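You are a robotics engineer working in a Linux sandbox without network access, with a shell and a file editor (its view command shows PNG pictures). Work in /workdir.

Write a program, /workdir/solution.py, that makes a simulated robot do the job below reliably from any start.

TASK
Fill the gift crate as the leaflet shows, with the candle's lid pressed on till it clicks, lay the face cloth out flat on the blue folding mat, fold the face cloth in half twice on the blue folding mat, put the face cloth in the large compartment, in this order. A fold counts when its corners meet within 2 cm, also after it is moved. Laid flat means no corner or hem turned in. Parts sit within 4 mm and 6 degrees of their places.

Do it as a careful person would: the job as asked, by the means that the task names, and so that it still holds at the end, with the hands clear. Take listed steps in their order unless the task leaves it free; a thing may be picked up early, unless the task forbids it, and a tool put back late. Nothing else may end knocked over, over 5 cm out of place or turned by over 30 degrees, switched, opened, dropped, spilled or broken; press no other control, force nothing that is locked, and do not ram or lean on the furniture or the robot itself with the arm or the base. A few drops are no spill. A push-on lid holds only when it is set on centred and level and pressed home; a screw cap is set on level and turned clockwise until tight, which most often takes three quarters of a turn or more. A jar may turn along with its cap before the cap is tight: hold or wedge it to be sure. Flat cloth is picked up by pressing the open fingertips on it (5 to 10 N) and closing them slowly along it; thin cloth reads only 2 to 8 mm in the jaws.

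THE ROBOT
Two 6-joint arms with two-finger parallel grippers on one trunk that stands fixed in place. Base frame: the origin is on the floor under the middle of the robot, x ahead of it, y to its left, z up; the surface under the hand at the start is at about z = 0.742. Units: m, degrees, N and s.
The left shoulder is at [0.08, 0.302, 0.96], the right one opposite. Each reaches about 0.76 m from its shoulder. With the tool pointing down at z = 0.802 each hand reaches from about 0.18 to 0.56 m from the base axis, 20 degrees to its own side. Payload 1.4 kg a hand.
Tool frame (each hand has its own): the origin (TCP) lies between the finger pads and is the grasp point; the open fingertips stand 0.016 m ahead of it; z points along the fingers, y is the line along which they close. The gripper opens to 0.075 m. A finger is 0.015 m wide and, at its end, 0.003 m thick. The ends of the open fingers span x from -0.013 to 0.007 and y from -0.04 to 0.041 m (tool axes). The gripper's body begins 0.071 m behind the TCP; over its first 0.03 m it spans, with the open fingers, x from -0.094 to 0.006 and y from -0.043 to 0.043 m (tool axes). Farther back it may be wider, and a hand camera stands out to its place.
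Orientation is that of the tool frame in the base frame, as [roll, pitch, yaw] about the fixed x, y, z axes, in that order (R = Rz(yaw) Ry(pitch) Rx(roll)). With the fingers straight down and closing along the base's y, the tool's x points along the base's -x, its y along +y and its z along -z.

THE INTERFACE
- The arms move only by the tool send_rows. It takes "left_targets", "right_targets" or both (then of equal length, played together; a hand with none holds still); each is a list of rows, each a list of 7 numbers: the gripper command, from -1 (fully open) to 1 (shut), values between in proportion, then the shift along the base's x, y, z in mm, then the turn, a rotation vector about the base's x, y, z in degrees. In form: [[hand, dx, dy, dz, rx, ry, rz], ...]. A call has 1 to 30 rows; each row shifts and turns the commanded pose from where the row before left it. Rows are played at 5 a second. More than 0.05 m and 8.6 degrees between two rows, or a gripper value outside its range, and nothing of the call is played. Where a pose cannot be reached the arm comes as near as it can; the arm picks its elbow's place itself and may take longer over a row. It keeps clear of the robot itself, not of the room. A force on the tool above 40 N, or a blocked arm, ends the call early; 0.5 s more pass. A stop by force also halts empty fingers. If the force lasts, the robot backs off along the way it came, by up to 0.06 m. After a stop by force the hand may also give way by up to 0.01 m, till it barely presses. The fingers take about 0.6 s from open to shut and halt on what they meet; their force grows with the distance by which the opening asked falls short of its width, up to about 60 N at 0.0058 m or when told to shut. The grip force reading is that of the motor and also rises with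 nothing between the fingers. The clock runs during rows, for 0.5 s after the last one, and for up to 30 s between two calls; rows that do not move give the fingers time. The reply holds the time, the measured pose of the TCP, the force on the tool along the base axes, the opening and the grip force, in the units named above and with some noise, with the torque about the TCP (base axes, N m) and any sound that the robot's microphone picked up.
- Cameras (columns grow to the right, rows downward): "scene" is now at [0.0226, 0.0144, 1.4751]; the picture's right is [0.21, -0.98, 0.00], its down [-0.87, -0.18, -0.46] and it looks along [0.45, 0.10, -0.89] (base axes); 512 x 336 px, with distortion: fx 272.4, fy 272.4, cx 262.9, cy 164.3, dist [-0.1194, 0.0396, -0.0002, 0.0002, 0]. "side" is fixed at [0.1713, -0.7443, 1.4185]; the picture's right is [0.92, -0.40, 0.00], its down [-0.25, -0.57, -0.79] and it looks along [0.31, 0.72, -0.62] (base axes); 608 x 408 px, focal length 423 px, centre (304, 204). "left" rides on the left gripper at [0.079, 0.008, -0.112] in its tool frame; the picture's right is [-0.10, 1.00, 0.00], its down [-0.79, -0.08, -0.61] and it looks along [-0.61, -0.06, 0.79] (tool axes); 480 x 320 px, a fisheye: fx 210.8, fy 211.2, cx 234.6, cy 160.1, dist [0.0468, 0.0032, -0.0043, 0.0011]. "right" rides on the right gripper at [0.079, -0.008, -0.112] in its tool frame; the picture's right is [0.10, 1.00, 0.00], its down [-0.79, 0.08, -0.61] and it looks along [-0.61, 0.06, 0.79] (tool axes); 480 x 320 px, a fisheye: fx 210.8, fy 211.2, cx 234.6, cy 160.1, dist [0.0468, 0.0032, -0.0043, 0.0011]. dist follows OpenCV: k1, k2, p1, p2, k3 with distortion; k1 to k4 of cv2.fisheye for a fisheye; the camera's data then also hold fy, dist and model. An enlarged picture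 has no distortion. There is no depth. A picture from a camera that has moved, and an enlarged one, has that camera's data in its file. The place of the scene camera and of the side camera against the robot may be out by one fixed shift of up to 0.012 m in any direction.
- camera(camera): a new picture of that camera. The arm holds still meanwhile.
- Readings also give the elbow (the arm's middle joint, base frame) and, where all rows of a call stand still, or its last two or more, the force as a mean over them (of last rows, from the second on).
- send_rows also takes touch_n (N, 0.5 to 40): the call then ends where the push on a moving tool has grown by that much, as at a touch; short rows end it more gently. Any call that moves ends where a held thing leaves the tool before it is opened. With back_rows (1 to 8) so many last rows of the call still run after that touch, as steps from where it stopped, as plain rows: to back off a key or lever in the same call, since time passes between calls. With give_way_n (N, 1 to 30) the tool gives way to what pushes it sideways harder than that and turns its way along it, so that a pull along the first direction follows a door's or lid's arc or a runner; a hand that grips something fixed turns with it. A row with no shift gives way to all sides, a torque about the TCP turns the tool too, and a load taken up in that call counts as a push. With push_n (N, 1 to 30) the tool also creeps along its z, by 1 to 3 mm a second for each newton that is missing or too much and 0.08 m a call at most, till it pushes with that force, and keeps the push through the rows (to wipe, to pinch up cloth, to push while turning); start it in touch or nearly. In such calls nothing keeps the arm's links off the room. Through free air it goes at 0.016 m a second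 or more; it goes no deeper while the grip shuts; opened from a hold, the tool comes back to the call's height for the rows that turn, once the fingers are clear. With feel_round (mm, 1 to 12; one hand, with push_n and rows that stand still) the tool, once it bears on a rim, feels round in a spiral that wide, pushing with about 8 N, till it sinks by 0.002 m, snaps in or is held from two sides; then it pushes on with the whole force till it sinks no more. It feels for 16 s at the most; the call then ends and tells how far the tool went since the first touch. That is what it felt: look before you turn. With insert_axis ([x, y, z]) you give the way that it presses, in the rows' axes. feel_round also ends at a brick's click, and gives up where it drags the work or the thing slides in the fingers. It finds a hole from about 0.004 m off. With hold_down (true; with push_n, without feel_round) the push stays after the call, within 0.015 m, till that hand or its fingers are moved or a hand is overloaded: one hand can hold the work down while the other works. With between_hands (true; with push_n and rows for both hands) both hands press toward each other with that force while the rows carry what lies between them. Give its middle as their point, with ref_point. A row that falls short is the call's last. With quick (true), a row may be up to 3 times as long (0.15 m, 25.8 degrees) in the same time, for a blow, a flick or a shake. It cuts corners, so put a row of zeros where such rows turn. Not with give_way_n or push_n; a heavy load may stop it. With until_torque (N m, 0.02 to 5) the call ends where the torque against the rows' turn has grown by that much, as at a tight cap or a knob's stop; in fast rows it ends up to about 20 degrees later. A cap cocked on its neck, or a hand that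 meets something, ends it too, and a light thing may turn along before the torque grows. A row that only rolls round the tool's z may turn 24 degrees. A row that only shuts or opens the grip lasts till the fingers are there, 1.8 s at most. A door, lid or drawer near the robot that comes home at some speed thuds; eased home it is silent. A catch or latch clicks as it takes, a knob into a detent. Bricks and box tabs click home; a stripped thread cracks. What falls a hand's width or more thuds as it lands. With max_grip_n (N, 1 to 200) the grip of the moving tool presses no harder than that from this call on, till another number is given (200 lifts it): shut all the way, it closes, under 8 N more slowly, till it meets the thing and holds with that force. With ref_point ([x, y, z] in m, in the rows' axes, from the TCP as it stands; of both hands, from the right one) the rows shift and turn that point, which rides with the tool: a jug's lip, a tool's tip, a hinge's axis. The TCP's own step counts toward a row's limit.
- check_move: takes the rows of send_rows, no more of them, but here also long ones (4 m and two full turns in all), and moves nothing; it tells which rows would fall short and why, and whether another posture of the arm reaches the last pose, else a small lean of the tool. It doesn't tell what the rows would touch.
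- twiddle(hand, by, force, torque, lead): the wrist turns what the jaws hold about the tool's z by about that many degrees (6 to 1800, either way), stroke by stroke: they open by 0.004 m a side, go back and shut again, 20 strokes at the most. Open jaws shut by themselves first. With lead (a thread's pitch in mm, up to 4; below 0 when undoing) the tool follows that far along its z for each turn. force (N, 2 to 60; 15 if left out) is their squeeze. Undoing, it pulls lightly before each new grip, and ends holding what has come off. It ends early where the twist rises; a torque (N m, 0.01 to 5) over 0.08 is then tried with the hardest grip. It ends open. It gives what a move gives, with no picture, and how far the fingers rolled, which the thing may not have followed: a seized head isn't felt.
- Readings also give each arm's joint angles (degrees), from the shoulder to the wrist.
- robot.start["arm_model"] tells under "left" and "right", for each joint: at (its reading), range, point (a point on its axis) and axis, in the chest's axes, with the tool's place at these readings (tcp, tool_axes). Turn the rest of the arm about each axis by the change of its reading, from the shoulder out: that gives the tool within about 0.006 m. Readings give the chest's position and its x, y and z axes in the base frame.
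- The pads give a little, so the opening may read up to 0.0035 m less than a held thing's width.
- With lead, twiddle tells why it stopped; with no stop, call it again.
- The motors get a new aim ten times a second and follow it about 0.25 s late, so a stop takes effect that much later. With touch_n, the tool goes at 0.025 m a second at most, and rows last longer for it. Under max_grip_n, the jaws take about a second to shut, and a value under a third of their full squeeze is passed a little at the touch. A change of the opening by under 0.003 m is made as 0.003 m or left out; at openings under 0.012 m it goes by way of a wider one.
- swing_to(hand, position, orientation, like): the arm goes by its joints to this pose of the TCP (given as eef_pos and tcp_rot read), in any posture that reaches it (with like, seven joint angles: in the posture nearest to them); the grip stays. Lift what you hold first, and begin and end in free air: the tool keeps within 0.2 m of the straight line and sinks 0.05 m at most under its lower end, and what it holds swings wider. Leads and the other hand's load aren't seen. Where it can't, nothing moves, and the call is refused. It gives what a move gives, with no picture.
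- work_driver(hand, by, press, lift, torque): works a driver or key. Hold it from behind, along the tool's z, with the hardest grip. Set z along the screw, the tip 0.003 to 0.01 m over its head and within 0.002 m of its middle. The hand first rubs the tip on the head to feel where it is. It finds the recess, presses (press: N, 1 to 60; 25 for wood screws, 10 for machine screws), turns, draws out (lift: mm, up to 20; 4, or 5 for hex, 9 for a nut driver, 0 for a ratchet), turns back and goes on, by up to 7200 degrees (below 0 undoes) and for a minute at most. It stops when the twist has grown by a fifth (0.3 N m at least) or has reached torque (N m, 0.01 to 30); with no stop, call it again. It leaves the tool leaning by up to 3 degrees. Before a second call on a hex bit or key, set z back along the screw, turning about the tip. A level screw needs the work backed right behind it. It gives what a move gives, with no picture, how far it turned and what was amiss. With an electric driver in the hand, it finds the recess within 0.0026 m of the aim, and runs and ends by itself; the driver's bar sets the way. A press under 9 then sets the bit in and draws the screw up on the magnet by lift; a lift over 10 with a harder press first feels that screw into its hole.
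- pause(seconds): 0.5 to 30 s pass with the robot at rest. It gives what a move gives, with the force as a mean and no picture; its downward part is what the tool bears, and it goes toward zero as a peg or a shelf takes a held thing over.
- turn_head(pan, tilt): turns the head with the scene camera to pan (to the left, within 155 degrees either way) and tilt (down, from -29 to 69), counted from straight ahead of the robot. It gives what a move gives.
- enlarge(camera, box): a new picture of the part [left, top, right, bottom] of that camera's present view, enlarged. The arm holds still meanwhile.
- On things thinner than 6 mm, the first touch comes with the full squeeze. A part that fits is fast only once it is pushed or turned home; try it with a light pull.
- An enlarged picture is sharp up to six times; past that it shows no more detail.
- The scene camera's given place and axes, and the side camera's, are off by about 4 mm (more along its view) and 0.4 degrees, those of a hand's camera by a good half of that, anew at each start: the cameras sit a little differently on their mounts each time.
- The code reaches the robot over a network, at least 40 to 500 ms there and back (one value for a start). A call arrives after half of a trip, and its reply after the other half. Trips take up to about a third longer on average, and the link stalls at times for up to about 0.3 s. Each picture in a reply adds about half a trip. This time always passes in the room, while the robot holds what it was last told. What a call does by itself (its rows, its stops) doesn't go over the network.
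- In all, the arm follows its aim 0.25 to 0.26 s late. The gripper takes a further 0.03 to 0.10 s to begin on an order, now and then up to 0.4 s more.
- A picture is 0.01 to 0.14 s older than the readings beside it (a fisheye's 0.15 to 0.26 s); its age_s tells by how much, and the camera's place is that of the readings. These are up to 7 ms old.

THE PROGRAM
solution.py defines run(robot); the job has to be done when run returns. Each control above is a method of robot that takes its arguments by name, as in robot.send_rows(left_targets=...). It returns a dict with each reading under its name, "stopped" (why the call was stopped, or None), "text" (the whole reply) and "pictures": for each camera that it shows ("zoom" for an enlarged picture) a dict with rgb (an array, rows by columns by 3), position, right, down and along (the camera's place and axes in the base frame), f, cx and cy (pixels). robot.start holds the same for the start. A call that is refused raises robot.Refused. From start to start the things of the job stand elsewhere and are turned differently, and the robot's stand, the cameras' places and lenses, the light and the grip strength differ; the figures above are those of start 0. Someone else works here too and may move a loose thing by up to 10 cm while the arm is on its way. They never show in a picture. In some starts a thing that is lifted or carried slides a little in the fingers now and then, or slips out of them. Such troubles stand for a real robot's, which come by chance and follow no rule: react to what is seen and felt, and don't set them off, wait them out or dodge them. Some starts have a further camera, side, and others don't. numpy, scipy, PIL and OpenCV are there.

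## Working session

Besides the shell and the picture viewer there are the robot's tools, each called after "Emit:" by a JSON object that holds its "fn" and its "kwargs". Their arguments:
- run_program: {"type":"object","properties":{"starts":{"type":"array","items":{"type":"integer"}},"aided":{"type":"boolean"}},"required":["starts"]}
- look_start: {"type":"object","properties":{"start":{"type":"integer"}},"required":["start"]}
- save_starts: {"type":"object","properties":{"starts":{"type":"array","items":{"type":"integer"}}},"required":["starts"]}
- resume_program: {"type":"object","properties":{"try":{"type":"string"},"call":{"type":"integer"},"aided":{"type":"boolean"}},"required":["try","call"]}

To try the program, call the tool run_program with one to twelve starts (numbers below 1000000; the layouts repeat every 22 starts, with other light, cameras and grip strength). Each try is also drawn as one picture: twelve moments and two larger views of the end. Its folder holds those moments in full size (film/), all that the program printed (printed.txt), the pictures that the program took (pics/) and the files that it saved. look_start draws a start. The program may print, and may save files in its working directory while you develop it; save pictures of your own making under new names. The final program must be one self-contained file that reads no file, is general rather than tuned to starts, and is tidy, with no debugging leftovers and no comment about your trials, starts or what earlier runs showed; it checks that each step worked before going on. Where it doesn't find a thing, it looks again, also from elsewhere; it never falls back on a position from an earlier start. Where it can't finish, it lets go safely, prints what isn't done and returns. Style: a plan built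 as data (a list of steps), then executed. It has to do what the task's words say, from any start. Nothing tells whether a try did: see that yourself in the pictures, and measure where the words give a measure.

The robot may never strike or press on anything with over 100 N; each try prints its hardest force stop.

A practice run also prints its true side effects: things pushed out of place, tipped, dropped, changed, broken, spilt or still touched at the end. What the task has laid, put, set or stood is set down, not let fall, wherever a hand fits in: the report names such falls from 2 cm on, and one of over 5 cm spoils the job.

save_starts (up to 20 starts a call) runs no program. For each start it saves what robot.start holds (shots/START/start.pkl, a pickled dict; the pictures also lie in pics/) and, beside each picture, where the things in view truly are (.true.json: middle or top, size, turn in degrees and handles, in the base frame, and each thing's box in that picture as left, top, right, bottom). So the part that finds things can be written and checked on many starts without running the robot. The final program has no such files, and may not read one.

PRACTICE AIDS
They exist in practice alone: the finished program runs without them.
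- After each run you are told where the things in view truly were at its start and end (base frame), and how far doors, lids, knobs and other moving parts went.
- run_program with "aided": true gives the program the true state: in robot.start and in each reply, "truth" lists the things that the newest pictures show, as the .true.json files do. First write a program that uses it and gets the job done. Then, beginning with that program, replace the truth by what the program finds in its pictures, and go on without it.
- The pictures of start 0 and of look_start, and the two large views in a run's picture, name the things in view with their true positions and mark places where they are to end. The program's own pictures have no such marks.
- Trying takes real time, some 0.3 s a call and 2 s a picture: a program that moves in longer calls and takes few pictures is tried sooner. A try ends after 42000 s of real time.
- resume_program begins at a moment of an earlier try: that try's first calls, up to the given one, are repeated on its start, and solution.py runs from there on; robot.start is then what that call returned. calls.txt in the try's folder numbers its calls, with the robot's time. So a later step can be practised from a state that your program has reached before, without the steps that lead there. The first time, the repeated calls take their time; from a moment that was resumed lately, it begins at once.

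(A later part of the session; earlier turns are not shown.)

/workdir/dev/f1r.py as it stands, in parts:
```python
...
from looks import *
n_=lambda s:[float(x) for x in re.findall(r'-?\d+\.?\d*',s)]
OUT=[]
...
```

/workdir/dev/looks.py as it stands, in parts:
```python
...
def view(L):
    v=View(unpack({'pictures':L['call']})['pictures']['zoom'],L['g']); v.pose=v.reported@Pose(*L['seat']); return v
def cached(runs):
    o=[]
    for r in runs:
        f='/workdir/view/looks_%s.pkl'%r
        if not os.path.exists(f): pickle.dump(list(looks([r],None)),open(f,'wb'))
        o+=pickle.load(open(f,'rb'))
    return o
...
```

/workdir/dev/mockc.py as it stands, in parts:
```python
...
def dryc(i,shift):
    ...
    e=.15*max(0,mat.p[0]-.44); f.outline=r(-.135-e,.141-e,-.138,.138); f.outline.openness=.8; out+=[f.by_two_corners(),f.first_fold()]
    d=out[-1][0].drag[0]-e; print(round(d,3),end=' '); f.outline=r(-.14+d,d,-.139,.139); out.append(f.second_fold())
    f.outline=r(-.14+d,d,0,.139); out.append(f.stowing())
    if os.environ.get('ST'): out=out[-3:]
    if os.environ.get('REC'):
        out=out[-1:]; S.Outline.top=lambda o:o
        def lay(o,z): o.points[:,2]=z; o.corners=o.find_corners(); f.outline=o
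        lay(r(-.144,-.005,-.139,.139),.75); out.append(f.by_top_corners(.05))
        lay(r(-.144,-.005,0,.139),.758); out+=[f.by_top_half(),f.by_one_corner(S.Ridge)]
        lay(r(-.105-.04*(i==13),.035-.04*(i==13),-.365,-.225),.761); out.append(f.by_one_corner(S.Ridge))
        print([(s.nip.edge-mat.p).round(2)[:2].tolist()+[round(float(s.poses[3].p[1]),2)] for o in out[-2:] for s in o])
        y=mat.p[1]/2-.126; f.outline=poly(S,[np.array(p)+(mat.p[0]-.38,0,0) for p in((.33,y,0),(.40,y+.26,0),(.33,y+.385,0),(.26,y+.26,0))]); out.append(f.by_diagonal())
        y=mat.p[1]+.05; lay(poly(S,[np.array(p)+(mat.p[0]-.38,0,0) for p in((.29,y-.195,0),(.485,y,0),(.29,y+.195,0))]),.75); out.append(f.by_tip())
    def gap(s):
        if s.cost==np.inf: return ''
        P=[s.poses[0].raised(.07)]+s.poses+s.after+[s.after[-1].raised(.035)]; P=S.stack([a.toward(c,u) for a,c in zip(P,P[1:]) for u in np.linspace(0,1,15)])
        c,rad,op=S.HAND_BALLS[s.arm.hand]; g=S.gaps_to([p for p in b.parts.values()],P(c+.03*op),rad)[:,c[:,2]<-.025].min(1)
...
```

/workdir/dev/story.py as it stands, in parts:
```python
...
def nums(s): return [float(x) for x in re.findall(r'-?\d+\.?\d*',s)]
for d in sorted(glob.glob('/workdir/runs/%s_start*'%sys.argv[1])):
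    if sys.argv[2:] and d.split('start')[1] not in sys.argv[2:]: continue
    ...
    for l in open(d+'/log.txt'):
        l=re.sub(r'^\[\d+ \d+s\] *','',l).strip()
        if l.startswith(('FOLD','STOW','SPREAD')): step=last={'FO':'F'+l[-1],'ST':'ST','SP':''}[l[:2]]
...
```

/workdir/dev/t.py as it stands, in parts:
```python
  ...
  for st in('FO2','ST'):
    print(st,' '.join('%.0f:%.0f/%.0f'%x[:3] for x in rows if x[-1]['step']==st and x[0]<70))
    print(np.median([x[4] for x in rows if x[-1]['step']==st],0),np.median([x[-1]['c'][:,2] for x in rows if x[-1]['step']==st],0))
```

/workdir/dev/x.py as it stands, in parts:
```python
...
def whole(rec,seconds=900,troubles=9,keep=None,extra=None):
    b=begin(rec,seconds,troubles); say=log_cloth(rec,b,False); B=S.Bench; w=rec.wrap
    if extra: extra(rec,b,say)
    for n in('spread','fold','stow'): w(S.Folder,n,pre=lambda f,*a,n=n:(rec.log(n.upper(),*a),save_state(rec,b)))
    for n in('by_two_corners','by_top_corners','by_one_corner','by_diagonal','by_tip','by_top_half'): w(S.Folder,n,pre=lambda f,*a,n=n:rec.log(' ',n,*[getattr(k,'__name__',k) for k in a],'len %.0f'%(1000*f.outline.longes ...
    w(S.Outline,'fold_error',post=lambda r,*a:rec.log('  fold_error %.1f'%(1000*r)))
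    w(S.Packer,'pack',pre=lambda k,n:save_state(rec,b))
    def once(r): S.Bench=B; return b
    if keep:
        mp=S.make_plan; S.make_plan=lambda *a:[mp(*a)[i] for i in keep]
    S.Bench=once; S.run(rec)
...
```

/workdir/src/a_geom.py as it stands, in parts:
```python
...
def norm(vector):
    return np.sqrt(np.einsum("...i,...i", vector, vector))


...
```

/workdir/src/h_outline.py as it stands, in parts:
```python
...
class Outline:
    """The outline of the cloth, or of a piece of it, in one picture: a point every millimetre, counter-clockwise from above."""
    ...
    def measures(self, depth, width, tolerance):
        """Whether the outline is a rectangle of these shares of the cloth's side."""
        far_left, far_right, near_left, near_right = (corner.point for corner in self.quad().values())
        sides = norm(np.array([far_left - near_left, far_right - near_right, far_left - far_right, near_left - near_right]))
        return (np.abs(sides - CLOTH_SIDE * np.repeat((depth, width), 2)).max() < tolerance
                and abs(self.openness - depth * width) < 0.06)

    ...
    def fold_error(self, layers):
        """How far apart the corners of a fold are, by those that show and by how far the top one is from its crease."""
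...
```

```bash
cd /workdir && sed -i "s/,'by_top_half')/)/" dev/x.py && sed -i 's/out+=\[f.by_top_half(),f.by_one_corner(S.Ridge)\]/out+=[f.by_one_corner(S.Ridge)]/' dev/mockc.py && cd dev && python3 f1r.py 031 033 034 | cut -c1-210
```

```text
031_395 0 | -13,0   top-tip -26,7   low-tip -13,7   z17 o2.2 49/40>-39/29/10 sh 1,-2    | -15,7   top-tip -20,-15 low-tip -5,-22  z15 o2.5 -57/17>31/20/2 sh 9,5    
034_419 0 | -12,1   top-tip -17,10  low-tip -5,9    z16 o3.2 50/40>-38/29/10 sh 1,-2    | -19,10  top-tip -28,-13 low-tip -9,-23  z17 o2.9 -56/25>32/20/2 sh 0,-1   
034_434 2 | -12,-2  top-tip -20,9   low-tip -8,11   z17 o2.5 52/40>-33/29/10 sh 2,-2    | -7,9    top-tip -16,-12 low-tip -9,-21  z18 o4.0 -52/25>26/20/2 sh -1,1   
031_392 0 | -11,0   top-tip -38,16  low-tip -27,16  z18 o2.3 47/32>-28/20/2 sh 1,0     | -16,8   top-tip -26,-11 low-tip -10,-19 z20 o2.3 -56/17>32/20/10 sh 2,2    
034_428 1 | -11,2   top-tip -15,9   low-tip -4,7    z15 o2.5 54/32>-35/29/10 sh 0,0     | -19,10  top-tip -30,-10 low-tip -11,-20 z18 o3.2 -53/25>35/29/2 sh 1,3    
034_439 1 | -9,-2   top-tip -6,7    low-tip 3,9     z15 o2.1 32/47>-28/29/10 sh 1,-1    | -5,9    top-tip -12,-11 low-tip -7,-20  z16 o3.2 -57/25>32/29/2 sh 3,2    
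031_381 0 | -7,-1   top-tip -11,8   low-tip -4,9    z15 o2.3 47/40>-38/29/2 sh 1,-1    | -10,7   top-tip -13,-13 low-tip -3,-20  z14 o2.2 -56/25>32/29/10 sh 0,0    
034_430 1 | -6,2    top-tip -8,10   low-tip -2,8    z17 o2.6 49/32>-35/20/10 sh 1,-1    | -7,18   top-tip -13,-4  low-tip -6,-22  z17 o3.4 -45/17>34/20/2 sh 0,1    
033_403 0 | -5,6    top-tip -8,15   low-tip -3,9    z17 o2.5 47/40>-37/29/10 sh 1,-4    | -11,12  top-tip -19,-11 low-tip -8,-23  z14 o2.5 -56/25>32/29/10 sh -2,2   
033_406 0 | -5,0    top-tip -15,9   low-tip -10,9   z16 o3.1 48/40>-40/29/2 sh 1,-2    | -8,8    top-tip -13,-12 low-tip -5,-20  z17 o3.1 -58/25>30/20/2 sh 0,0    
034_418 1 | -5,0    top-tip -15,9   low-tip -10,9   z16 o2.7 47/25>-25/20/2 sh 1,0     | -4,9    top-tip -9,-10  low-tip -5,-19  z16 o2.3 -44/10>35/29/10 sh 2,4    
031_374 0 | -4,-7   top-tip -13,4   low-tip -9,11   z17 o2.3 44/25>-29/20/2 sh 0,0     | -4,10   top-tip -13,-11 low-tip -9,-21  z17 o3.1 -47/10>31/20/10 sh 2,3    
034_425 1 | -4,0    top-tip -11,9   low-tip -7,9    z17 o2.7 53/32>-33/29/10 sh 1,-2    | -4,7    top-tip -11,-15 low-tip -7,-22  z15 o3.0 -51/25>37/29/2 sh -5,0   
034_439 0 | -4,3    top-tip -6,18   low-tip -2,15   z17 o2.7 29/47>-41/29/2 sh 0,-5    | -9,12   top-tip -21,-12 low-tip -12,-24 z17 o2.3 -58/17>29/20/2 sh 1,8    
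031_390 0 | -2,0    top-tip -13,10  low-tip -11,10  z18 o2.4 48/40>-37/29/10 sh 2,-2    | -8,8    top-tip -16,-14 low-tip -8,-22  z17 o2.7 -55/25>23/20/2 sh 1,0    
031_391 0 | -2,0    top-tip -9,12   low-tip -7,12   z14 o2.3 53/25>-32/20/2 sh 0,2     | -3,8    top-tip -11,-12 low-tip -8,-20  z19 o3.4 -50/25>39/20/2 sh 1,1    
033_411 0 | -2,0    top-tip -22,12  low-tip -20,12  z17 o2.3 51/32>-33/20/2 sh 0,0     | -3,9    top-tip -11,-12 low-tip -8,-21  z18 o2.6 -34/25>37/29/2 sh -1,1   
034_435 0 | -2,-1   top-tip -12,7   low-tip -10,8   z16 o2.8 54/25>-31/20/2 sh 0,0     | -4,9    top-tip -9,-13  low-tip -5,-22  z16 o2.8 -50/25>38/29/2 sh 1,2    
031_389 0 | -1,0    top-tip -14,9   low-tip -13,9   z18 o2.7 47/32>-28/20/2 sh 1,0     | -2,7    top-tip -11,-11 low-tip -9,-18  z15 o2.5 -56/17>32/29/17 sh -2,1   
033_397 0 | -1,-1   top-tip -14,7   low-tip -13,8   z17 o2.3 50/40>-39/29/10 sh 1,-1    | -10,8   top-tip -16,-13 low-tip -6,-21  z16 o2.3 -56/25>31/20/2 sh 0,-1   
034_430 0 | -1,-3   top-tip -13,7   low-tip -12,10  z17 o3.8 48/32>-37/20/10 sh 2,-2    | -5,7    top-tip -8,-11  low-tip -3,-18  z14 o3.1 -37/17>33/20/10 sh 1,1    
031_375 0 | 0,1     top-tip -14,9   low-tip -14,8   z17 o3.0 51/40>-37/29/10 sh 1,-2    | -1,7    top-tip -8,-11  low-tip -7,-18  z15 o3.0 -55/25>33/29/2 sh -1,-2  
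031_382 0 | 0,0     top-tip -35,12  low-tip -35,12  z18 o2.4 49/32>-26/20/2 sh 0,0     | -4,6    top-tip -8,-11  low-tip -4,-17  z16 o3.0 -55/17>33/29/10 sh 1,2    
033_396 0 | 1,6     top-tip -4,16   low-tip -5,10   z17 o1.8 45/25>-30/20/2 sh 1,-4    | -7,13   top-tip -15,-9  low-tip -8,-22  z16 o3.0 -49/17>30/20/17 sh 0,2    
034_425 0 | 1,2     top-tip -9,13   low-tip -10,11  z16 o1.8 48/40>-37/29/10 sh 1,-2    | -7,8    top-tip -10,-13 low-tip -3,-21  z16 o2.4 -55/25>33/29/10 sh 0,2    
034_426 1 | 1,5     top-tip -9,12   low-tip -10,7   z18 o2.1 55/25>-33/20/2 sh 1,0     | -8,14   top-tip -12,-8  low-tip -4,-22  z17 o2.4 -36/25>37/20/10 sh 0,2    
034_433 1 | 1,0     top-tip -8,12   low-tip -9,12   z18 o1.8 53/32>-25/20/2 sh 1,2     | -2,12   top-tip -9,-10  low-tip -7,-22  z17 o2.8 -35/25>35/29/10 sh 1,2    
033_404 0 | 2,1     top-tip -15,14  low-tip -17,13  z16 o3.0 49/25>-29/20/2 sh 0,1     | -7,10   top-tip -16,-9  low-tip -9,-19  z19 o2.6 -57/17>30/20/10 sh 0,1    
033_408 0 | 2,6     top-tip -17,11  low-tip -19,5   z15 o2.7 48/32>-37/29/10 sh 0,-2    | -3,9    top-tip -9,-8   low-tip -6,-17  z15 o2.2 -40/17>33/20/10 sh -1,2   
034_423 0 | 2,3     top-tip -6,13   low-tip -8,10   z17 o3.1 52/32>-36/20/10 sh 2,-2    | -9,15   top-tip -15,-4  low-tip -6,-19  z13 o3.1 -43/10>33/20/2 sh -2,0   
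034_428 0 | 2,2     top-tip -18,10  low-tip -20,8   z14 o3.1 49/40>-39/29/2 sh 0,0     | -10,12  top-tip -16,-12 low-tip -6,-24  z18 o2.7 -57/25>31/20/2 sh -1,2   
034_433 0 | 2,0     top-tip -16,11  low-tip -18,11  z19 o2.3 50/32>-28/20/2 sh 2,0     | -10,9   top-tip -16,-14 low-tip -6,-23  z18 o2.3 -56/17>32/20/10 sh -2,1   
031_384 0 | 3,2     top-tip -8,12   low-tip -11,10  z17 o1.8 49/40>-30/29/10 sh 1,-2    | -2,9    top-tip -10,-13 low-tip -8,-22  z18 o2.3 -57/25>30/20/2 sh -1,1   
033_401 0 | 3,4     top-tip -5,18   low-tip -8,14   z19 o3.1 52/32>-36/20/10 sh 3,-2    | -5,11   top-tip -15,-7  low-tip -10,-18 z15 o3.1 -45/10>34/20/2 sh -1,-1  
033_412 0 | 3,1     top-tip -9,12   low-tip -12,11  z16 o2.4 51/40>-37/29/10 sh 2,-3    | -1,11   top-tip -9,-8   low-tip -8,-19  z14 o2.4 -55/25>32/20/2 sh 1,0    
033_414 0 | 3,-4    top-tip -8,6    low-tip -11,10  z16 o2.7 50/25>-28/20/2 sh 1,0     | 1,8     top-tip -8,-14  low-tip -9,-22  z16 o2.7 -56/17>32/20/10 sh 1,2    
034_431 0 | 3,4     top-tip -16,17  low-tip -19,13  z15 o2.5 51/47>-27/29/10 sh 2,-3    | -10,15  top-tip -25,-10 low-tip -15,-25 z14 o2.2 -71/32>28/29/2 sh 2,-1   
034_434 0 | 4,5     top-tip -8,14   low-tip -12,9   z16 o1.7 52/40>-36/29/10 sh 2,-2    | -7,11   top-tip -11,-11 low-tip -4,-22  z18 o2.3 -54/25>24/20/2 sh 0,0    
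034_434 1 | 5,0     top-tip -6,10   low-tip -11,10  z15 o2.7 51/40>-38/29/10 sh 2,-3    | 1,11    top-tip -12,-11 low-tip -13,-22 z17 o2.7 -71/25>37/20/-4 sh 0,0    
031_387 0 | 6,7     top-tip -16,23  low-tip -22,16  z16 o2.7 50/47>-27/29/10 sh 1,-1    | 7,16    top-tip -10,-4  low-tip -17,-20 z12 o2.4 -38/47>18/29/2 sh 1,-2   
034_426 0 | 6,-1    top-tip -31,9   low-tip -37,10  z18 o2.4 52/25>-26/20/2 sh 1,0     | -6,7    top-tip -9,-11  low-tip -3,-18  z18 o2.1 -36/25>33/20/10 sh -1,1   
034_431 1 | 6,4     top-tip -11,15  low-tip -17,11  z14 o2.5 55/47>-33/29/10 sh 1,0     | 1,11    top-tip -21,-15 low-tip -22,-26 z18 o2.2 -81/32>47/29/-19 sh 2,1    
031_386 0 | 7,2     top-tip -19,11  low-tip -26,9   z17 o2.7 49/32>-36/20/10 sh 1,-2    | -4,10   top-tip -8,-9   low-tip -4,-19  z17 o2.5 -42/17>34/20/10 sh 0,1    
033_417 0 | 7,2     top-tip -8,12   low-tip -15,10  z16 o2.9 25/47>-25/29/10 sh 1,-3    | -4,13   top-tip -22,-12 low-tip -18,-25 z19 o2.7 -58/17>30/20/2 sh 12,5   
034_418 0 | 7,4     top-tip -17,13  low-tip -24,9   z16 o2.3 48/25>-28/20/2 sh 1,0     | -6,11   top-tip -9,-9   low-tip -3,-20  z16 o2.3 -37/17>32/20/10 sh 1,2    
```

```bash
cd /workdir && cat src/d_rig.py; ls runs/034_start418 runs/034_start418/pics | head -40
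```

```text
# ---------------------------------------------------------------- the robot

FULL_OPENING = 0.075

# how far friction keeps each motor behind its command, and how far the play in its gears keeps the link behind that
FRICTION_LAG = np.radians([0.07, 0.3, 0.22, 0.62, 0.45, 0.55])
GEAR_PLAY = np.radians([0.14, 0.11, 0.06, 0.05, 0.10, 0.09])


def read_pose(reply, hand):
    roll, pitch, yaw = reply[hand + "_tcp_rot"]
    return Pose(reply[hand + "_eef_pos"], about(UP, yaw) @ about(EY, pitch) @ about(EX, roll))


class Arm:
    """One arm: its readings, its standing command, its load, and the map from readings to true poses.

    The map has zero errors of the joints, sag of the pitch joints under the hand's weight,
    a shift of the arm's base, and the seat of the hand camera.
    """

    PRIOR = np.r_[np.radians([0.7, 0.7, 0.7, 4, 1.5, 4]), 0.01, 0.01, 0.04,
                  [0.015] * 3, [0.004] * 3, np.radians([0.3] * 3)]
    USUAL = np.r_[np.zeros(8), 0.055, np.zeros(9)]

    def __init__(self, hand, start):
        self.hand = hand
        self.chain = Chain(start["arm_model"][hand], np.array(start["chest position"]))
        self.update(start)
        self.sense = np.zeros(6, int)
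        self.friction = FRICTION_LAG.copy()
        self.restart(self.reading, adrift=False)
        self.width = FULL_OPENING
        self.load = self.held = None
        self.lens = View(start["pictures"][hand])
        self.nominal_mount = self.reading.inv() @ self.lens.reported
        self.errors = self.USUAL.copy()
        self.sightings = []

    def update(self, reply):
        self.reading = read_pose(reply, self.hand)
        self.opening = reply[self.hand + "_opening"]
        self.force = np.array(reply.get(self.hand + "_mean force", reply[self.hand + "_wrist_force"]))

    def restart(self, command, adrift):
        """Takes the robot's standing command to be this pose; adrift, that is only roughly so."""
        self.command, self.adrift = command, adrift
        self.wanted = self.chain.inverse(command)[0] - self.sense * GEAR_PLAY

    def _bend(self, q, errors):
        pose, points, axes = self.chain.frames(q)
        levers = np.cross(axes[1:4], pose((-0.04, 0, -0.13)) - points[1:4]) @ -UP
        return errors[:6] + np.r_[0, errors[6:9] * (levers - (0.35, 0.25, 0.07)), 0, 0]

    def _true(self, q, errors):
        return self.chain.forward(q + self._bend(q, errors)).shifted(errors[9:12])

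    def pose_at(self, q):
        """The true pose of the tool at these joint angles."""
        return self._true(q, self.errors)

    def joints_for(self, pose):
        """Joint angles that bring the tool truly to the pose, or near it, and the margin left in degrees."""
        q, margin = self.chain.inverse(pose.shifted(-self.errors[9:12]), self.errors[:6])
        return self.chain.clip(q + self.errors[:6] - self._bend(q, self.errors)), margin

    def margin(self, poses):
        return self.chain.inverse(poses.shifted(-self.errors[9:12]), self.errors[:6])[1]

    def swing(self, a, b):
        """The most that a joint turns between two true poses, in degrees."""
        return np.degrees(np.abs(self.joints_for(a)[0] - self.joints_for(b)[0]).max())

    @property
    def joints(self):
        return self.chain.inverse(self.reading)[0] - self.sense * GEAR_PLAY

    @property
    def lag(self):
        return self.chain.inverse(self.command)[0] - self.chain.inverse(self.reading)[0]

    @property
    def pose(self):
        return self.pose_at(self.joints)

    @property
    def aim(self):
        return self.pose_at(self.wanted)

    @property
    def camera(self):
        return self.pose @ self.nominal_mount.nudged(self.errors[12:])

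    def learn(self, camera):
        """Refits the map with the camera's true pose at the present readings."""
        self.sightings.append((self.joints, camera))
        noise = np.repeat([0.0004, np.radians(0.09)], 3)

        def misfit(errors):
            back = self.nominal_mount.nudged(errors[12:]).inv()
            return np.concatenate([self._true(q, errors).twist_to(seen @ back) / noise for q, seen in self.sightings])

        self.errors = solve(misfit, self.PRIOR, self.errors, spread=6.0, rounds=3, usual=self.USUAL)

    def commands_for(self, poses):
        """Commands that take the tool through the true poses: each joint's leads it by its friction and play."""
        commands, reached = [], self.joints
        for pose in poses:
            self.wanted = self.joints_for(pose)[0]
            step = self.wanted - reached
            moving = (step * self.sense > 0) | (np.abs(step) > 0.2 * (FRICTION_LAG + GEAR_PLAY))
            self.sense = np.where(moving, np.sign(step), self.sense).astype(int)
            reached = np.where(moving, self.wanted, reached)
            commands.append(self.chain.forward(self.chain.clip(self.wanted + self.sense * (self.friction + GEAR_PLAY))))
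        return commands


class Rig:
    """Moves the arms to true poses and takes pictures with known camera poses."""

    def __init__(self, robot):
        self.robot = robot
        self.arms = {hand: Arm(hand, robot.start) for hand in HANDS}
        self.head = View(robot.start["pictures"]["scene"])
        self.head_seat = Pose()
        self.reply = robot.start
        self.snapped = False
        self.gains = dict.fromkeys(("scene",) + HANDS, 1.0)

    def call(self, control, **arguments):
        try:
            reply = getattr(self.robot, control)(**arguments)
        except self.robot.Refused as refusal:
            raise Failed(f"the robot refused {control}: {refusal}") from None
        if "left_eef_pos" in reply:
            self.reply = reply
            self.snapped |= "snap" in reply["text"] or "click" in reply["text"]
            for arm in self.arms.values():
                arm.update(reply)
        return reply

    def turn_head(self, pan, tilt):
        self.call("turn_head", pan=float(pan), tilt=float(tilt))
        self.head = self.look("scene")
        return self.head

    def balance(self, camera, view, table_points):
        gains = view.white_balance(table_points)
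        view.tint(gains)
        self.gains[camera] = self.gains[camera] * gains

    def place_camera(self, camera, view):
        view.pose = view.reported @ self.head_seat if camera == "scene" else self.arms[camera].camera
        return view

    def look(self, camera, at=None, margin=0.0):
        """A picture of the camera's whole view, or an enlarged one of the points `at` with a margin."""
        arm = self.arms.get(camera)
        if at is None:
            picture = self.call("camera", camera=camera)["pictures"][camera]
        else:
            lens, at = self.place_camera(camera, arm.lens if arm else self.head), np.atleast_2d(at)
            pixels, pad = lens.project(at), (margin * lens.focal[0] / norm(at - lens.pose.p))[:, None]
            low = np.clip((pixels - pad).min(0), 0, lens.size - 30)
            high = np.clip((pixels + pad).max(0), low + 30, lens.size)
            picture = self.call("enlarge", camera=camera, box=[int(x) for x in (*low, *high)])["pictures"]["zoom"]
        view = View(picture, self.gains[camera])
        if arm:
            arm.reading = view.reported @ arm.nominal_mount.inv()
        return self.place_camera(camera, view)

    def play(self, commands, rest=0, widths=None, **options):
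        """Sends each hand through a list of motor poses, its jaws going evenly to `widths`, then rests some rows.

        Returns why it stopped early, if it did.
        """
        rows = {}
        for hand, poses in commands.items():
            arm = self.arms[hand]
            ramp = np.linspace(arm.width, (widths or {}).get(hand, arm.width), len(poses) + 1)[1:]
            arm.width = (widths or {}).get(hand, arm.width)
            grips = np.clip(1 - 2 * np.r_[ramp, [arm.width] * rest] / FULL_OPENING, -1, 1)
            steps = [np.r_[(b.p - a.p) * 1000, np.degrees(rotvec(b.R @ a.R.T))]
                     for a, b in zip([arm.command] + poses, poses)] + [np.zeros(6)] * rest
            rows[hand + "_targets"] = np.c_[grips, steps]
        pieces = 1 + np.max([(norm(r[:, 1:4]) / 49, norm(r[:, 4:]) / 8.5) for r in rows.values()], (0, 1)).astype(int)
        rows = {key: np.repeat(np.c_[r[:, 0], r[:, 1:] / pieces[:, None]], pieces, 0).tolist() for key, r in rows.items()}
        for first in range(0, pieces.sum(), 30):
            reply = self.call("send_rows", **{key: r[first:first + 30] for key, r in rows.items()}, **options)
            stopped = reply["stopped"] or ("out of reach" if "out of reach" in reply["text"] else None)
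            if stopped or "push_n" in options:
                for hand in commands:
                    self.arms[hand].restart(self.arms[hand].reading, adrift=True)
                return stopped
        for hand, poses in commands.items():
            if poses:
                self.arms[hand].command = poses[-1]
        return None

    def move(self, paths, speed=0.23, ease=0, rows=1, **options):
        """Moves the hands together through their lists of true poses; returns why it stopped early, if it did.

        The end is drawn out over `ease` more rows, since joints that stop at speed swing past their aim and stick.
        """
        paths = {hand: [self.arms[hand].aim] + (path if isinstance(path, list) else [path])
                 for hand, path in paths.items()}
        poses = {hand: path[:1] for hand, path in paths.items()}
        for leg in range(1, max(len(path) for path in paths.values())):
            ends = {hand: (path[min(leg - 1, len(path) - 1)], path[min(leg, len(path) - 1)])
                    for hand, path in paths.items()}
            count = int(np.ceil(max(max(norm(b.p - a.p) / (0.2 * speed), a.angle_to(b) / min(8, 50 * speed),
                                        self.arms[hand].swing(a, b) / (80 * speed), rows) for hand, (a, b) in ends.items())))
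            for hand, (a, b) in ends.items():
                poses[hand] += [a.toward(b, i / count) for i in range(1, count + 1)]
        for way in poses.values() if ease else ():
            end = way[-1]
            for i in range(max(1, len(way) - 3), len(way)):
                way[i] = way[i - 1].toward(way[i], 0.7)
            way += [end.toward(way[-1], (i / ease) ** 2.5) for i in reversed(range(ease))]
        return self.play({hand: self.arms[hand].commands_for(way[1:]) for hand, way in poses.items()}, **options)

    def come_to_rest(self, arm):
        """In free air, waits for the joints to catch up. Where they stop tells of their friction and of the command's drift."""
        if (np.abs(arm.lag) > FRICTION_LAG + 0.025).any():
            self.call("pause", seconds=0.7)
        surplus = np.clip(arm.lag - arm.sense * arm.friction, -0.02, 0.02)
        arm.friction += 0.12 * arm.sense * np.clip(surplus, -0.003, 0.003)
        q = arm.chain.inverse(arm.command)[0]
        arm.command = arm.chain.forward(q - 0.3 * surplus) @ arm.chain.forward(q).inv() @ arm.command

    def guide(self, arm, path, speed=0.1, **options):
        """Moves one hand, which must not be stopped on its way."""
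        stopped = self.move({arm.hand: path}, speed, **options)
        if stopped:
            raise Failed(f"the {arm.hand} hand was stopped: {stopped}")

    def take_bearings(self, arm):
        """In free air, fixes a standing command that a stop or a push has left unknown."""
        if arm.adrift:
            hand, before = arm.hand, self.reply
            self.call("swing_to", hand=hand, position=before[hand + "_eef_pos"], orientation=before[hand + "_tcp_rot"],
                      like=before[hand + "_joint angles"])
            arm.restart(read_pose(before, hand), adrift=False)

    def grip(self, widths, rows=1, **options):
        return self.play({hand: [] for hand in widths}, rows, widths, **options)
runs/034_start418:
calls.pkl
calls.txt
film
film.png
lags.txt
log.txt
outlines.pkl
pics
printed.txt
solution.py
state_106.pkl
state_224.pkl
state_23.pkl
state_242.pkl
state_257.pkl
state_57.pkl
state_74.pkl
tracks.pkl

runs/034_start418/pics:
000_left.json
000_left.png
000_right.json
000_right.png
000_scene.json
000_scene.png
000_side.json
000_side.png
003_scene.json
003_scene.png
004_zoom.json
004_zoom.png
006_left.json
006_left.png
008_right.json
008_right.png
010_left.json
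010_left.png
011_right.json
```

```bash
cd /workdir && for s in 426 418 428; do grep -n -m1 -B3 -A14 'FOLD 1' runs/034_start$s/log.txt | cut -c1-220 | grep -v CHECKPOINT; echo; done; cat dev/show.py
```

```text
31-[40 63s]    track crate q 0.93 moved [ 0.   0.1 -0.1] 0.0° err [ 0.3  0.2 -0.7] yaw -0.0 lean 0.0/0
32-[42 63s]  CLOTH look [[-134, 141, 3], [-140, -135, 4], [134, -142, 7], [135, 126, 9]] top 9 open 0.99
33-[42 63s]   quad [[-132, 141], [-138, -134], [137, -141], [138, 127]] area 1.00 corners [(138, 127, 0.2), (-132, 141, 0.0), (-138, -134, 0.1), (138, -141, 0.1)]
34:[42 63s] FOLD 1
36-[42 63s] PERFORM l 1.9 [124, 114] 52/-8/25 > [-117, 134, 15] -26/20/2 | r 1.5 [124, -128] -36/-8/25 > [-116, -114, 15] 33/20/10
37-[43 77s]    travel l [0.558 0.199 0.828] m 23.0 lag [-0.04 -0.05  0.44 -0.76 -0.3   0.32] o 0.0281
38-[43 77s]    travel r [ 0.559 -0.069  0.828] m 5.1 lag [ 0.08  0.44 -0.22  0.27 -0.51  0.48] o 0.0277
39-[44 77s]   shift [1, 0]
40-[45 77s]   shift [-1, 1]
41-[48 83s]   pinched l o 2.4 F [4. 1. 3.] tip [132, 118, 4] | r o 2.1 F [5. 1. 2.] tip [130, -129, 5]
42-[49 88s]   carried l o 2.2 F [ 2. -1. -2.] tip [-84, 130, 45] | r o 2.0 F [-0. -1.  1.] tip [-82, -117, 45]
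43-[51 89s]   shift [-15, 6]
44-[52 89s]   shift [-4, 7]
45-[53 92s]   lined l o 2.2 F [1. 2. 1.] tip [-131, 139, 18] | r o 2.0 F [-1. -1.  2.] tip [-119, -105, 18]
46-[55 95s]   released l o 46.5 F [-0. -1. -1.] tip [-142, 154, 77] | r o 45.8 F [ 0. -1. -2.] tip [-132, -119, 76]
47-[56 96s]  FIND crate
48-[58 101s]    track crate q 0.93 moved [-0.  -0.1  0. ] 0.0° err [ 0.3  0.1 -0.7] yaw -0.0 lean 0.0/0

43-[55 113s]    track crate q 0.94 moved [-0. -0. -0.] 0.0° err [ 0.3  0.2 -1. ] yaw -0.0 lean 0.0/0
44-[57 113s]  CLOTH look [[-124, 150, 3], [-136, -126, 4], [138, -137, 12], [143, 134, 8]] top 12 open 1.0
45-[57 113s]   quad [[-121, 150], [-134, -125], [143, -136], [147, 134]] area 1.00 corners [(147, 134, 0.1), (-121, 150, 0.0), (-134, -125, 0.2), (143, -136, 0.2)]
46:[57 113s] FOLD 1
48-[57 113s] PERFORM l 2.1 [133, 121] 48/-8/25 > [-51, 144, 15] -28/20/2 | r 1.2 [130, -122] -37/-8/17 > [-56, -106, 15] 32/20/10
49-[58 129s]    travel l [0.52  0.203 0.828] m 32.2 lag [ 0.14  0.28 -0.12 -0.14 -0.52  0.38] o 0.0281
50-[58 129s]    travel r [ 0.517 -0.065  0.829] m 20.7 lag [-0.14  0.67 -1.08  0.94 -0.72  0.27] o 0.0285
51-[59 129s]   shift [1, 0]
52-[60 129s]   shift [1, 2]
53-[62 135s]   pinched l o 2.3 F [4. 1. 1.] tip [141, 123, 4] | r o 2.3 F [ 2. -0.  5.] tip [134, -123, 3]
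54-[63 141s]   carried l o 2.3 F [ 1. -1. -2.] tip [-17, 140, 44] | r o 2.0 F [ 2. -1.  2.] tip [-22, -109, 42]
55-[65 142s]   shift [-13, 9]
56-[66 142s]   shift [-6, 11]
57-[67 146s]   lined l o 2.3 F [-0.  1.  1.] tip [-63, 152, 16] | r o 2.0 F [-0. -1.  1.] tip [-62, -94, 16]
58-[69 151s]   released l o 46.0 F [-1. -0. -2.] tip [-75, 167, 75] | r o 45.6 F [ 0. -0. -2.] tip [-76, -107, 75]
59-[70 152s]  FIND crate
60-[72 157s]    track crate q 0.94 moved [ 0.1  0.  -0. ] 0.0° err [ 0.4  0.2 -1. ] yaw -0.0 lean 0.0/0

31-[40 59s]    track crate q 0.92 moved [ 0.1 -0.1 -0.1] 0.0° err [ 0.8 -0.3 -1.5] yaw 0.0 lean 0.0/0
32-[42 59s]  CLOTH look [[-138, 155, 3], [-154, -123, 4], [118, -140, 8], [130, 127, 9]] top 9 open 1.0
33-[42 59s]   quad [[-137, 153], [-152, -122], [122, -139], [133, 126]] area 0.99 corners [(133, 126, 0.2), (-137, 153, 0.0), (-152, -122, 0.4), (122, -139, 0.3)]
34:[42 59s] FOLD 1
36-[42 59s] PERFORM l 1.7 [119, 114] 49/-8/40 > [-138, 147, 15] -39/29/2 | r 1.8 [109, -125] -57/-8/25 > [-146, -103, 15] 31/20/2
37-[43 70s]    travel l [0.599 0.092 0.827] m 23.9 lag [ 0.06  0.54 -0.64 -0.36 -0.57  0.25] o 0.0275
38-[43 70s]    travel r [ 0.589 -0.176  0.828] m 10.0 lag [-0.04 -0.32  1.18 -0.54 -0.4   0.48] o 0.0279
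39-[44 70s]   shift [0, 0]
40-[45 70s]   shift [-1, 2]
41-[47 75s]   pinched l o 3.1 F [ 4. -0.  1.] tip [127, 116, 3] | r o 2.7 F [4. 0. 3.] tip [114, -126, 4]
42-[48 80s]   carried l o 2.9 F [ 2. -1. -2.] tip [-103, 141, 44] | r o 2.5 F [-2. -0.  1.] tip [-114, -106, 43]
43-[50 81s]   shift [1, -1]
44-[51 81s]   shift [15, 0]
45-[52 84s]   lined l o 2.9 F [-0. -1.  2.] tip [-138, 146, 14] | r o 2.5 F [-1. -1.  0.] tip [-129, -99, 18]
46-[54 87s]   released l o 45.9 F [ 0.  0. -1.] tip [-148, 159, 78] | r o 46.1 F [ 0. -1. -1.] tip [-145, -114, 74]
47-[55 88s]  FIND crate
48-[57 92s]    track crate q 0.91 moved [-0.  0. -0.] 0.0° err [ 0.8 -0.3 -1.5] yaw 0.0 lean 0.0/0

# show.py rundir out cols scale calls(e.g. 5-20,33)
import sys; sys.path.insert(0,'/workdir/dev')
from rig import *
def sheet(ims,out,cols,w=512,h=340):
    M=np.zeros((h*((len(ims)+cols-1)//cols),w*cols,3),np.uint8)
    for k,(n,im) in enumerate(ims):
        s=min(w/im.shape[1],h/im.shape[0]); im=cv2.resize(im,(int(im.shape[1]*s),int(im.shape[0]*s)),interpolation=cv2.INTER_AREA if s<1 else cv2.INTER_CUBIC)
        cv2.putText(im,str(n),(3,14),0,.5,(255,255,255),3);cv2.putText(im,str(n),(3,14),0,.5,(255,0,0),1)
        M[k//cols*h:k//cols*h+im.shape[0],k%cols*w:k%cols*w+im.shape[1]]=im
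    cv2.imwrite(out,M[...,::-1])
if __name__=='__main__':
    cols=int(sys.argv[1]); sc=float(sys.argv[2]); ims=[]
    for a in sys.argv[3:]:
        d,sel=(a+':1-9999').split(':')[:2]; C=calls('/workdir/runs/'+d.replace('_','_start'))
        for part in sel.split(','):
            x=[int(v) for v in part.split('-')]
            for j,c in enumerate(C):
                i=c[2].get('n',j)
                if x[0]<=i<=x[-1]:
                    for k,p in unpack(c[2])['pictures'].items(): ims.append((f'{d} #{i}',p['rgb']))
    sheet(ims,'/workdir/view/a.png',cols,int(512*sc),int(340*sc)); print(len(ims))
```

```bash
cd /workdir/dev && python3 show.py 3 1 034_426:42,51,60 034_418:57,65,74 && grep -A3 -m1 '^\[58 ' ../runs/034_start426/log.txt | cut -c1-200; cat seq.py | head -30
```

```text
6
[58 101s]    track crate q 0.93 moved [-0.  -0.1  0. ] 0.0° err [ 0.3  0.1 -0.7] yaw -0.0 lean 0.0/0
[60 101s]  CLOTH look [[-168, 149, 3], [-122, -123, 4], [-128, -116, 9], [-162, 148, 11]] top 19 open 0.51
[60 101s]   quad [[-166, 149], [-122, -121], [14, -103], [-33, 172]] area 0.51 corners [(-33, 172, 0.0), (-167, 148, 0.2), (-121, -122, 0.8), (15, -102, 0.1)]
[60 101s]   fold_error 12.2
"""seq.py RUN [starts]: every head look at the cloth, top-down, with true corners"""
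from looks import *
run=sys.argv[1]; sel={a.split(':')[0]:(a.split(':')+['0-999'])[1] for a in sys.argv[2:]}; ims=[]; cnt={}
for L in cached([run]):
    s=L['d'][4:]; cnt[s]=k=cnt.get(s,-1)+1
    if s not in sel: continue
    a,b_=map(int,sel[s].split('-'))
    if not a<=k<=b_: continue
    v=view(L); mat=Pose(*L['mat']); m=mat.local(v.on_plane(v.size/2,MAT_Z)); W=208; r=np.linspace(.21,-.21,W)
    P=mat(np.stack(np.broadcast_arrays(m[0]+r[:,None],m[1]+r[None],.005),-1)); px=np.float32(v.project(P))
    im=np.uint8(np.clip(v.rgb,0,1)*255).copy()
    for q,c in zip(v.project(mat(L['c']/1000)),((255,0,0),(0,255,0),(255,255,0),(0,255,255))): cv2.circle(im,tuple(q.astype(int).tolist()),4,c,-1)
    ims.append(('%s/%d #%d %s'%(s,k,L['n'],L['step']),cv2.remap(cv2.GaussianBlur(im,(0,0),.7),px[...,0],px[...,1],cv2.INTER_LINEAR)))
tile(ims,int(os.environ.get('C',7)),208,208)
```

View /workdir/view/a.png

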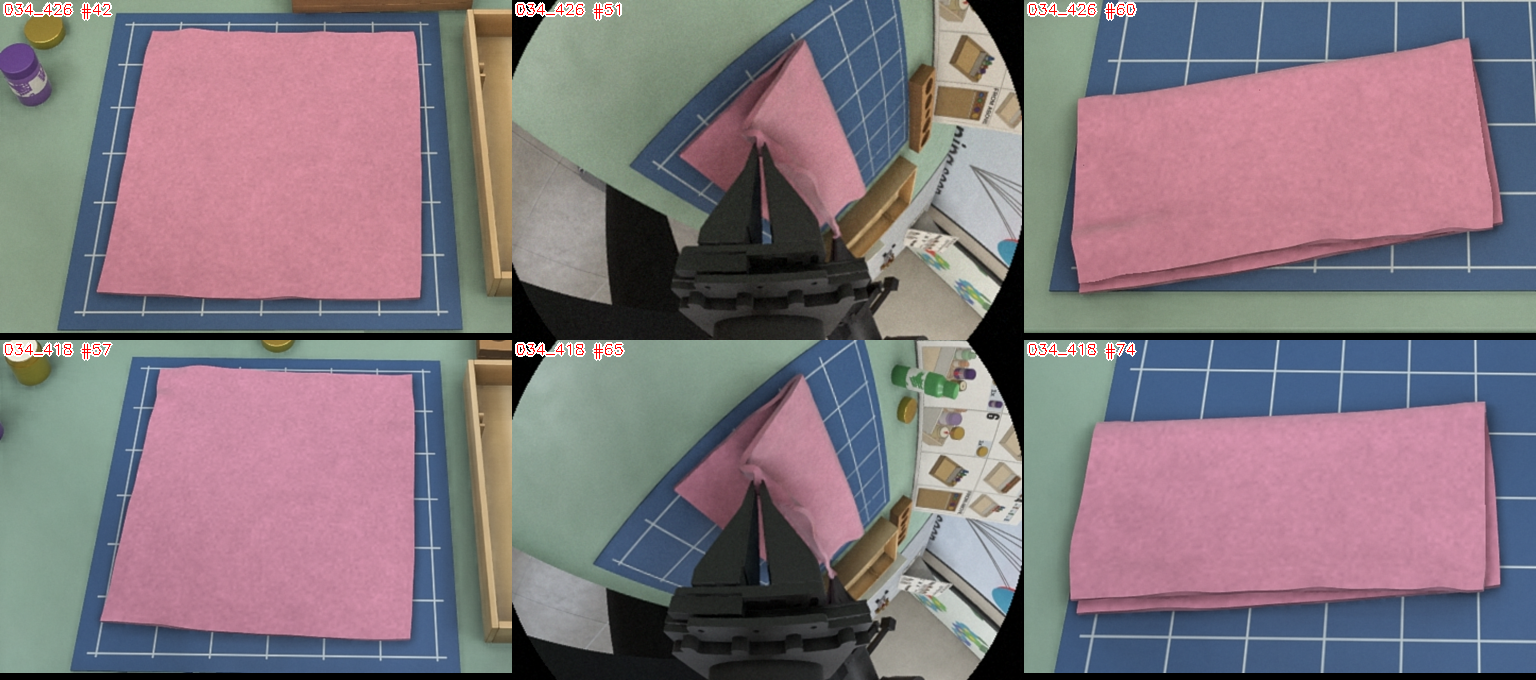

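```bash
cd /workdir/dev && cat looks.py; ls ../view/*.pkl; cat > fe.py <<'EOF'
"""fe.py RUNS: logged fold_error against the true all-pairs error"""
import re,glob,sys,numpy as np
def nums(s): return [float(x) for x in re.findall(r'-?\d+\.?\d*',s)]
R={}
for run in sys.argv[1:]:
  for d in sorted(glob.glob('/workdir/runs/%s_start*'%run)):
    step='';c=None;order=None;k=-1
    for l in open(d+'/log.txt'):
        l=re.sub(r'^\[\d+ \d+s\] *','',l).strip()
        if l.startswith(('FOLD','STOW','SPREAD')): step={'FO':'F'+l[-1],'ST':'ST','SP':''}[l[:2]]
        if l.startswith('CLOTH look'):
            k+=1;c=np.reshape(nums(l.split('top')[0]),(4,3)); op=nums(l)[-1]
            if op>.85: order=[np.argmax(c[:,:2]@u) for u in((-1,1),(1,1),(1,-1),(-1,-1))]
        if l.startswith('fold_error') and c is not None and order:
            p=c[order][:,:2]; t=max(np.hypot(*(p[0]-p[1])),np.hypot(*(p[2]-p[3]))) if op>.4 else np.linalg.norm(p[:,None]-p,axis=2).max()
            R.setdefault('F1' if op>.4 else step,[]).append((t,nums(l)[0],d[-3:]+'/%d'%k)); c=None
for k,v in R.items():
    print(k,len(v),' '.join('%.0f:%.0f'%x[:2]+('(%s)'%x[2] if x[0]>19 and x[1]<22 else '') for x in sorted(v)))
EOF
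python3 fe.py 034
```

```text
"""all head looks at the cloth, with truth"""
from land import *
def looks(runs,steps=('SP','FO1','FO2','ST')):
    for run in runs:
      for d in dirs(run):
        try: f=open('/workdir/runs/'+d.replace('_','_start')+'/outlines.pkl','rb')
        except OSError: continue
        O={}
        while True:
            try: o=pickle.load(f); O[o[0]]=o
            except Exception: break
        C=None
        for n,step,k,c in events(d):
            if k=='look' and n in O and (not steps or step in steps):
                C=C or calls('/workdir/runs/'+d.replace('_','_start')); _,pts,g,seat,mat=O[n]
                if 'zoom' not in C[n][2]['pictures']: continue
                yield dict(d=d,n=n,step=step,c=c,call=C[n][2]['pictures'],g=g,seat=seat,mat=mat)
def view(L):
    v=View(unpack({'pictures':L['call']})['pictures']['zoom'],L['g']); v.pose=v.reported@Pose(*L['seat']); return v
def cached(runs):
    o=[]
    for r in runs:
        f='/workdir/view/looks_%s.pkl'%r
        if not os.path.exists(f): pickle.dump(list(looks([r],None)),open(f,'wb'))
        o+=pickle.load(open(f,'rb'))
    return o
def tile(ims,cols,w,h,out='/workdir/view/a.png'):
    S_=np.zeros((-(-len(ims)//cols)*h,cols*w,3),np.uint8)
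    for i,(t,im) in enumerate(ims):
        s=min(w/im.shape[1],h/im.shape[0]); im=cv2.resize(im,None,fx=s,fy=s,interpolation=cv2.INTER_AREA)[:h,:w]
        cv2.putText(im,t,(2,12),0,.4,(255,255,255),1); y,x=i//cols*h,i%cols*w; S_[y:y+im.shape[0],x:x+im.shape[1]]=im
    cv2.imwrite(out,S_[...,::-1])
../view/feat.pkl
../view/folds.pkl
../view/looks_019.pkl
../view/looks_020.pkl
../view/looks_021.pkl
../view/looks_022.pkl
../view/looks_024.pkl
../view/looks_029.pkl
../view/looks_030.pkl
../view/looks_031.pkl
../view/looks_033.pkl
../view/looks_034.pkl
F1 24 8:5 9:5 9:12 10:7 10:9 10:5 11:6 11:7 11:8 11:12 12:7 12:10 13:16 13:10 13:12 15:12 16:16 16:11 17:17 18:15 18:16 19:13(430/16) 21:19(419/2) 21:20(428/17)
F2 20 11:14 11:8 11:13 11:50 11:50 11:10 12:50 13:13 13:50 14:50 14:50 15:17 15:11 15:15 15:15 16:14 17:50 17:19 17:50 18:50
ST 9 13:50 13:50 16:50 16:50 17:50 18:50 19:50 21:50 70:37
```

```bash
cd /workdir/dev && cat > fe2.py <<'EOF'
"""fe2.py RUNS: fold_error recomputed on the cached looks against the true all-pairs error"""
from looks import *
R={}
for L in cached(sys.argv[1:]):
    p=L['c'][:,:2]; D=np.linalg.norm(p[:,None]-p,axis=2)
    try: v=view(L); o=Outline(v,MAT_Z+.008)
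    except Exception: continue
    if .17<o.openness<.33 and o.measures(.52,.52,.04):
        k='ST' if p[:,1].mean()<-120 else 'F2'; t=D.max()
        try: R.setdefault(k,[]).append((t,1000*o.fold_error(4),L['d'][4:]+'#%d'%L['n']))
        except Exception as e: print(L['d'],e)
for k,v in R.items():
    print(k,len(v),' '.join('%.0f:%.0f'%x[:2]+('(%s)'%x[2] if x[0]>19 and x[1]<22 else '') for x in sorted(v)))
EOF
python3 fe2.py 030 031 033 034
```

```text
F2 78 6:11 8:8 9:8 9:6 9:10 9:11 9:11 10:8 10:11 10:9 10:11 11:14 11:8 11:13 11:13 11:11 11:11 11:13 11:15 11:16 11:9 11:10 11:10 12:11 12:14 12:8 12:10 12:16 12:16 12:9 13:9 13:13 13:11 13:15 13:11 13:10 13:11 14:13 14:11 14:14 14:12 14:11 14:13 15:17 15:11 15:15 15:15 16:13 16:13 16:14 16:22 17:17 17:15 17:21 17:10 17:18 17:19 17:20 18:16 18:8 18:17 18:27 19:11(401#77) 20:8(386#303) 24:21(411#100) 25:24 28:28 28:30 32:29 33:33 36:19(417#132) 36:19(417#125) 38:15(417#158) 42:22 44:44 45:16(417#145) 60:42 62:61
ST 113 11:12 12:16 12:16 12:17 12:17 13:11 13:14 13:14 13:13 13:14 13:11 13:13 13:14 13:14 13:14 13:14 13:14 14:13 14:15 14:15 14:15 14:15 14:15 14:15 14:16 14:14 15:15 16:15 16:16 16:18 16:14 16:15 16:15 16:15 16:13 16:14 16:14 16:18 16:18 17:11 17:12 17:12 17:14 17:14 17:14 17:14 17:17 17:13 17:13 17:13 17:13 17:14 17:14 17:16 17:15 17:16 18:20 18:20 18:15 18:16 18:16 19:16 19:16 19:16 19:19 19:19 19:15(382#333) 19:17(435#173) 19:17(435#176) 19:17(435#180) 19:18(435#170) 19:16(423#127) 19:16(423#133) 19:17(423#130) 20:17(435#190) 20:18(435#196) 20:18(435#193) 21:22(355#349) 21:22 21:22 21:23 21:17(435#211) 21:17(435#214) 21:17(435#208) 21:17(423#165) 21:17(423#159) 21:17(423#162) 21:19(431#278) 21:19(431#274) 21:16(423#146) 21:16(423#143) 21:16(423#149) 22:18(435#232) 24:17(423#185) 24:17(423#181) 24:17(423#178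) 24:17(423#175) 25:15(423#234) 25:15(423#228) 25:15(423#231) 25:15(423#201) 25:16(423#195) 25:16(423#198) 25:14(423#215) 25:15(423#218) 25:15(423#212) 26:15(423#247) 26:16(423#250) 26:16(423#244) 26:16(423#254) 48:45 70:35 70:37
```

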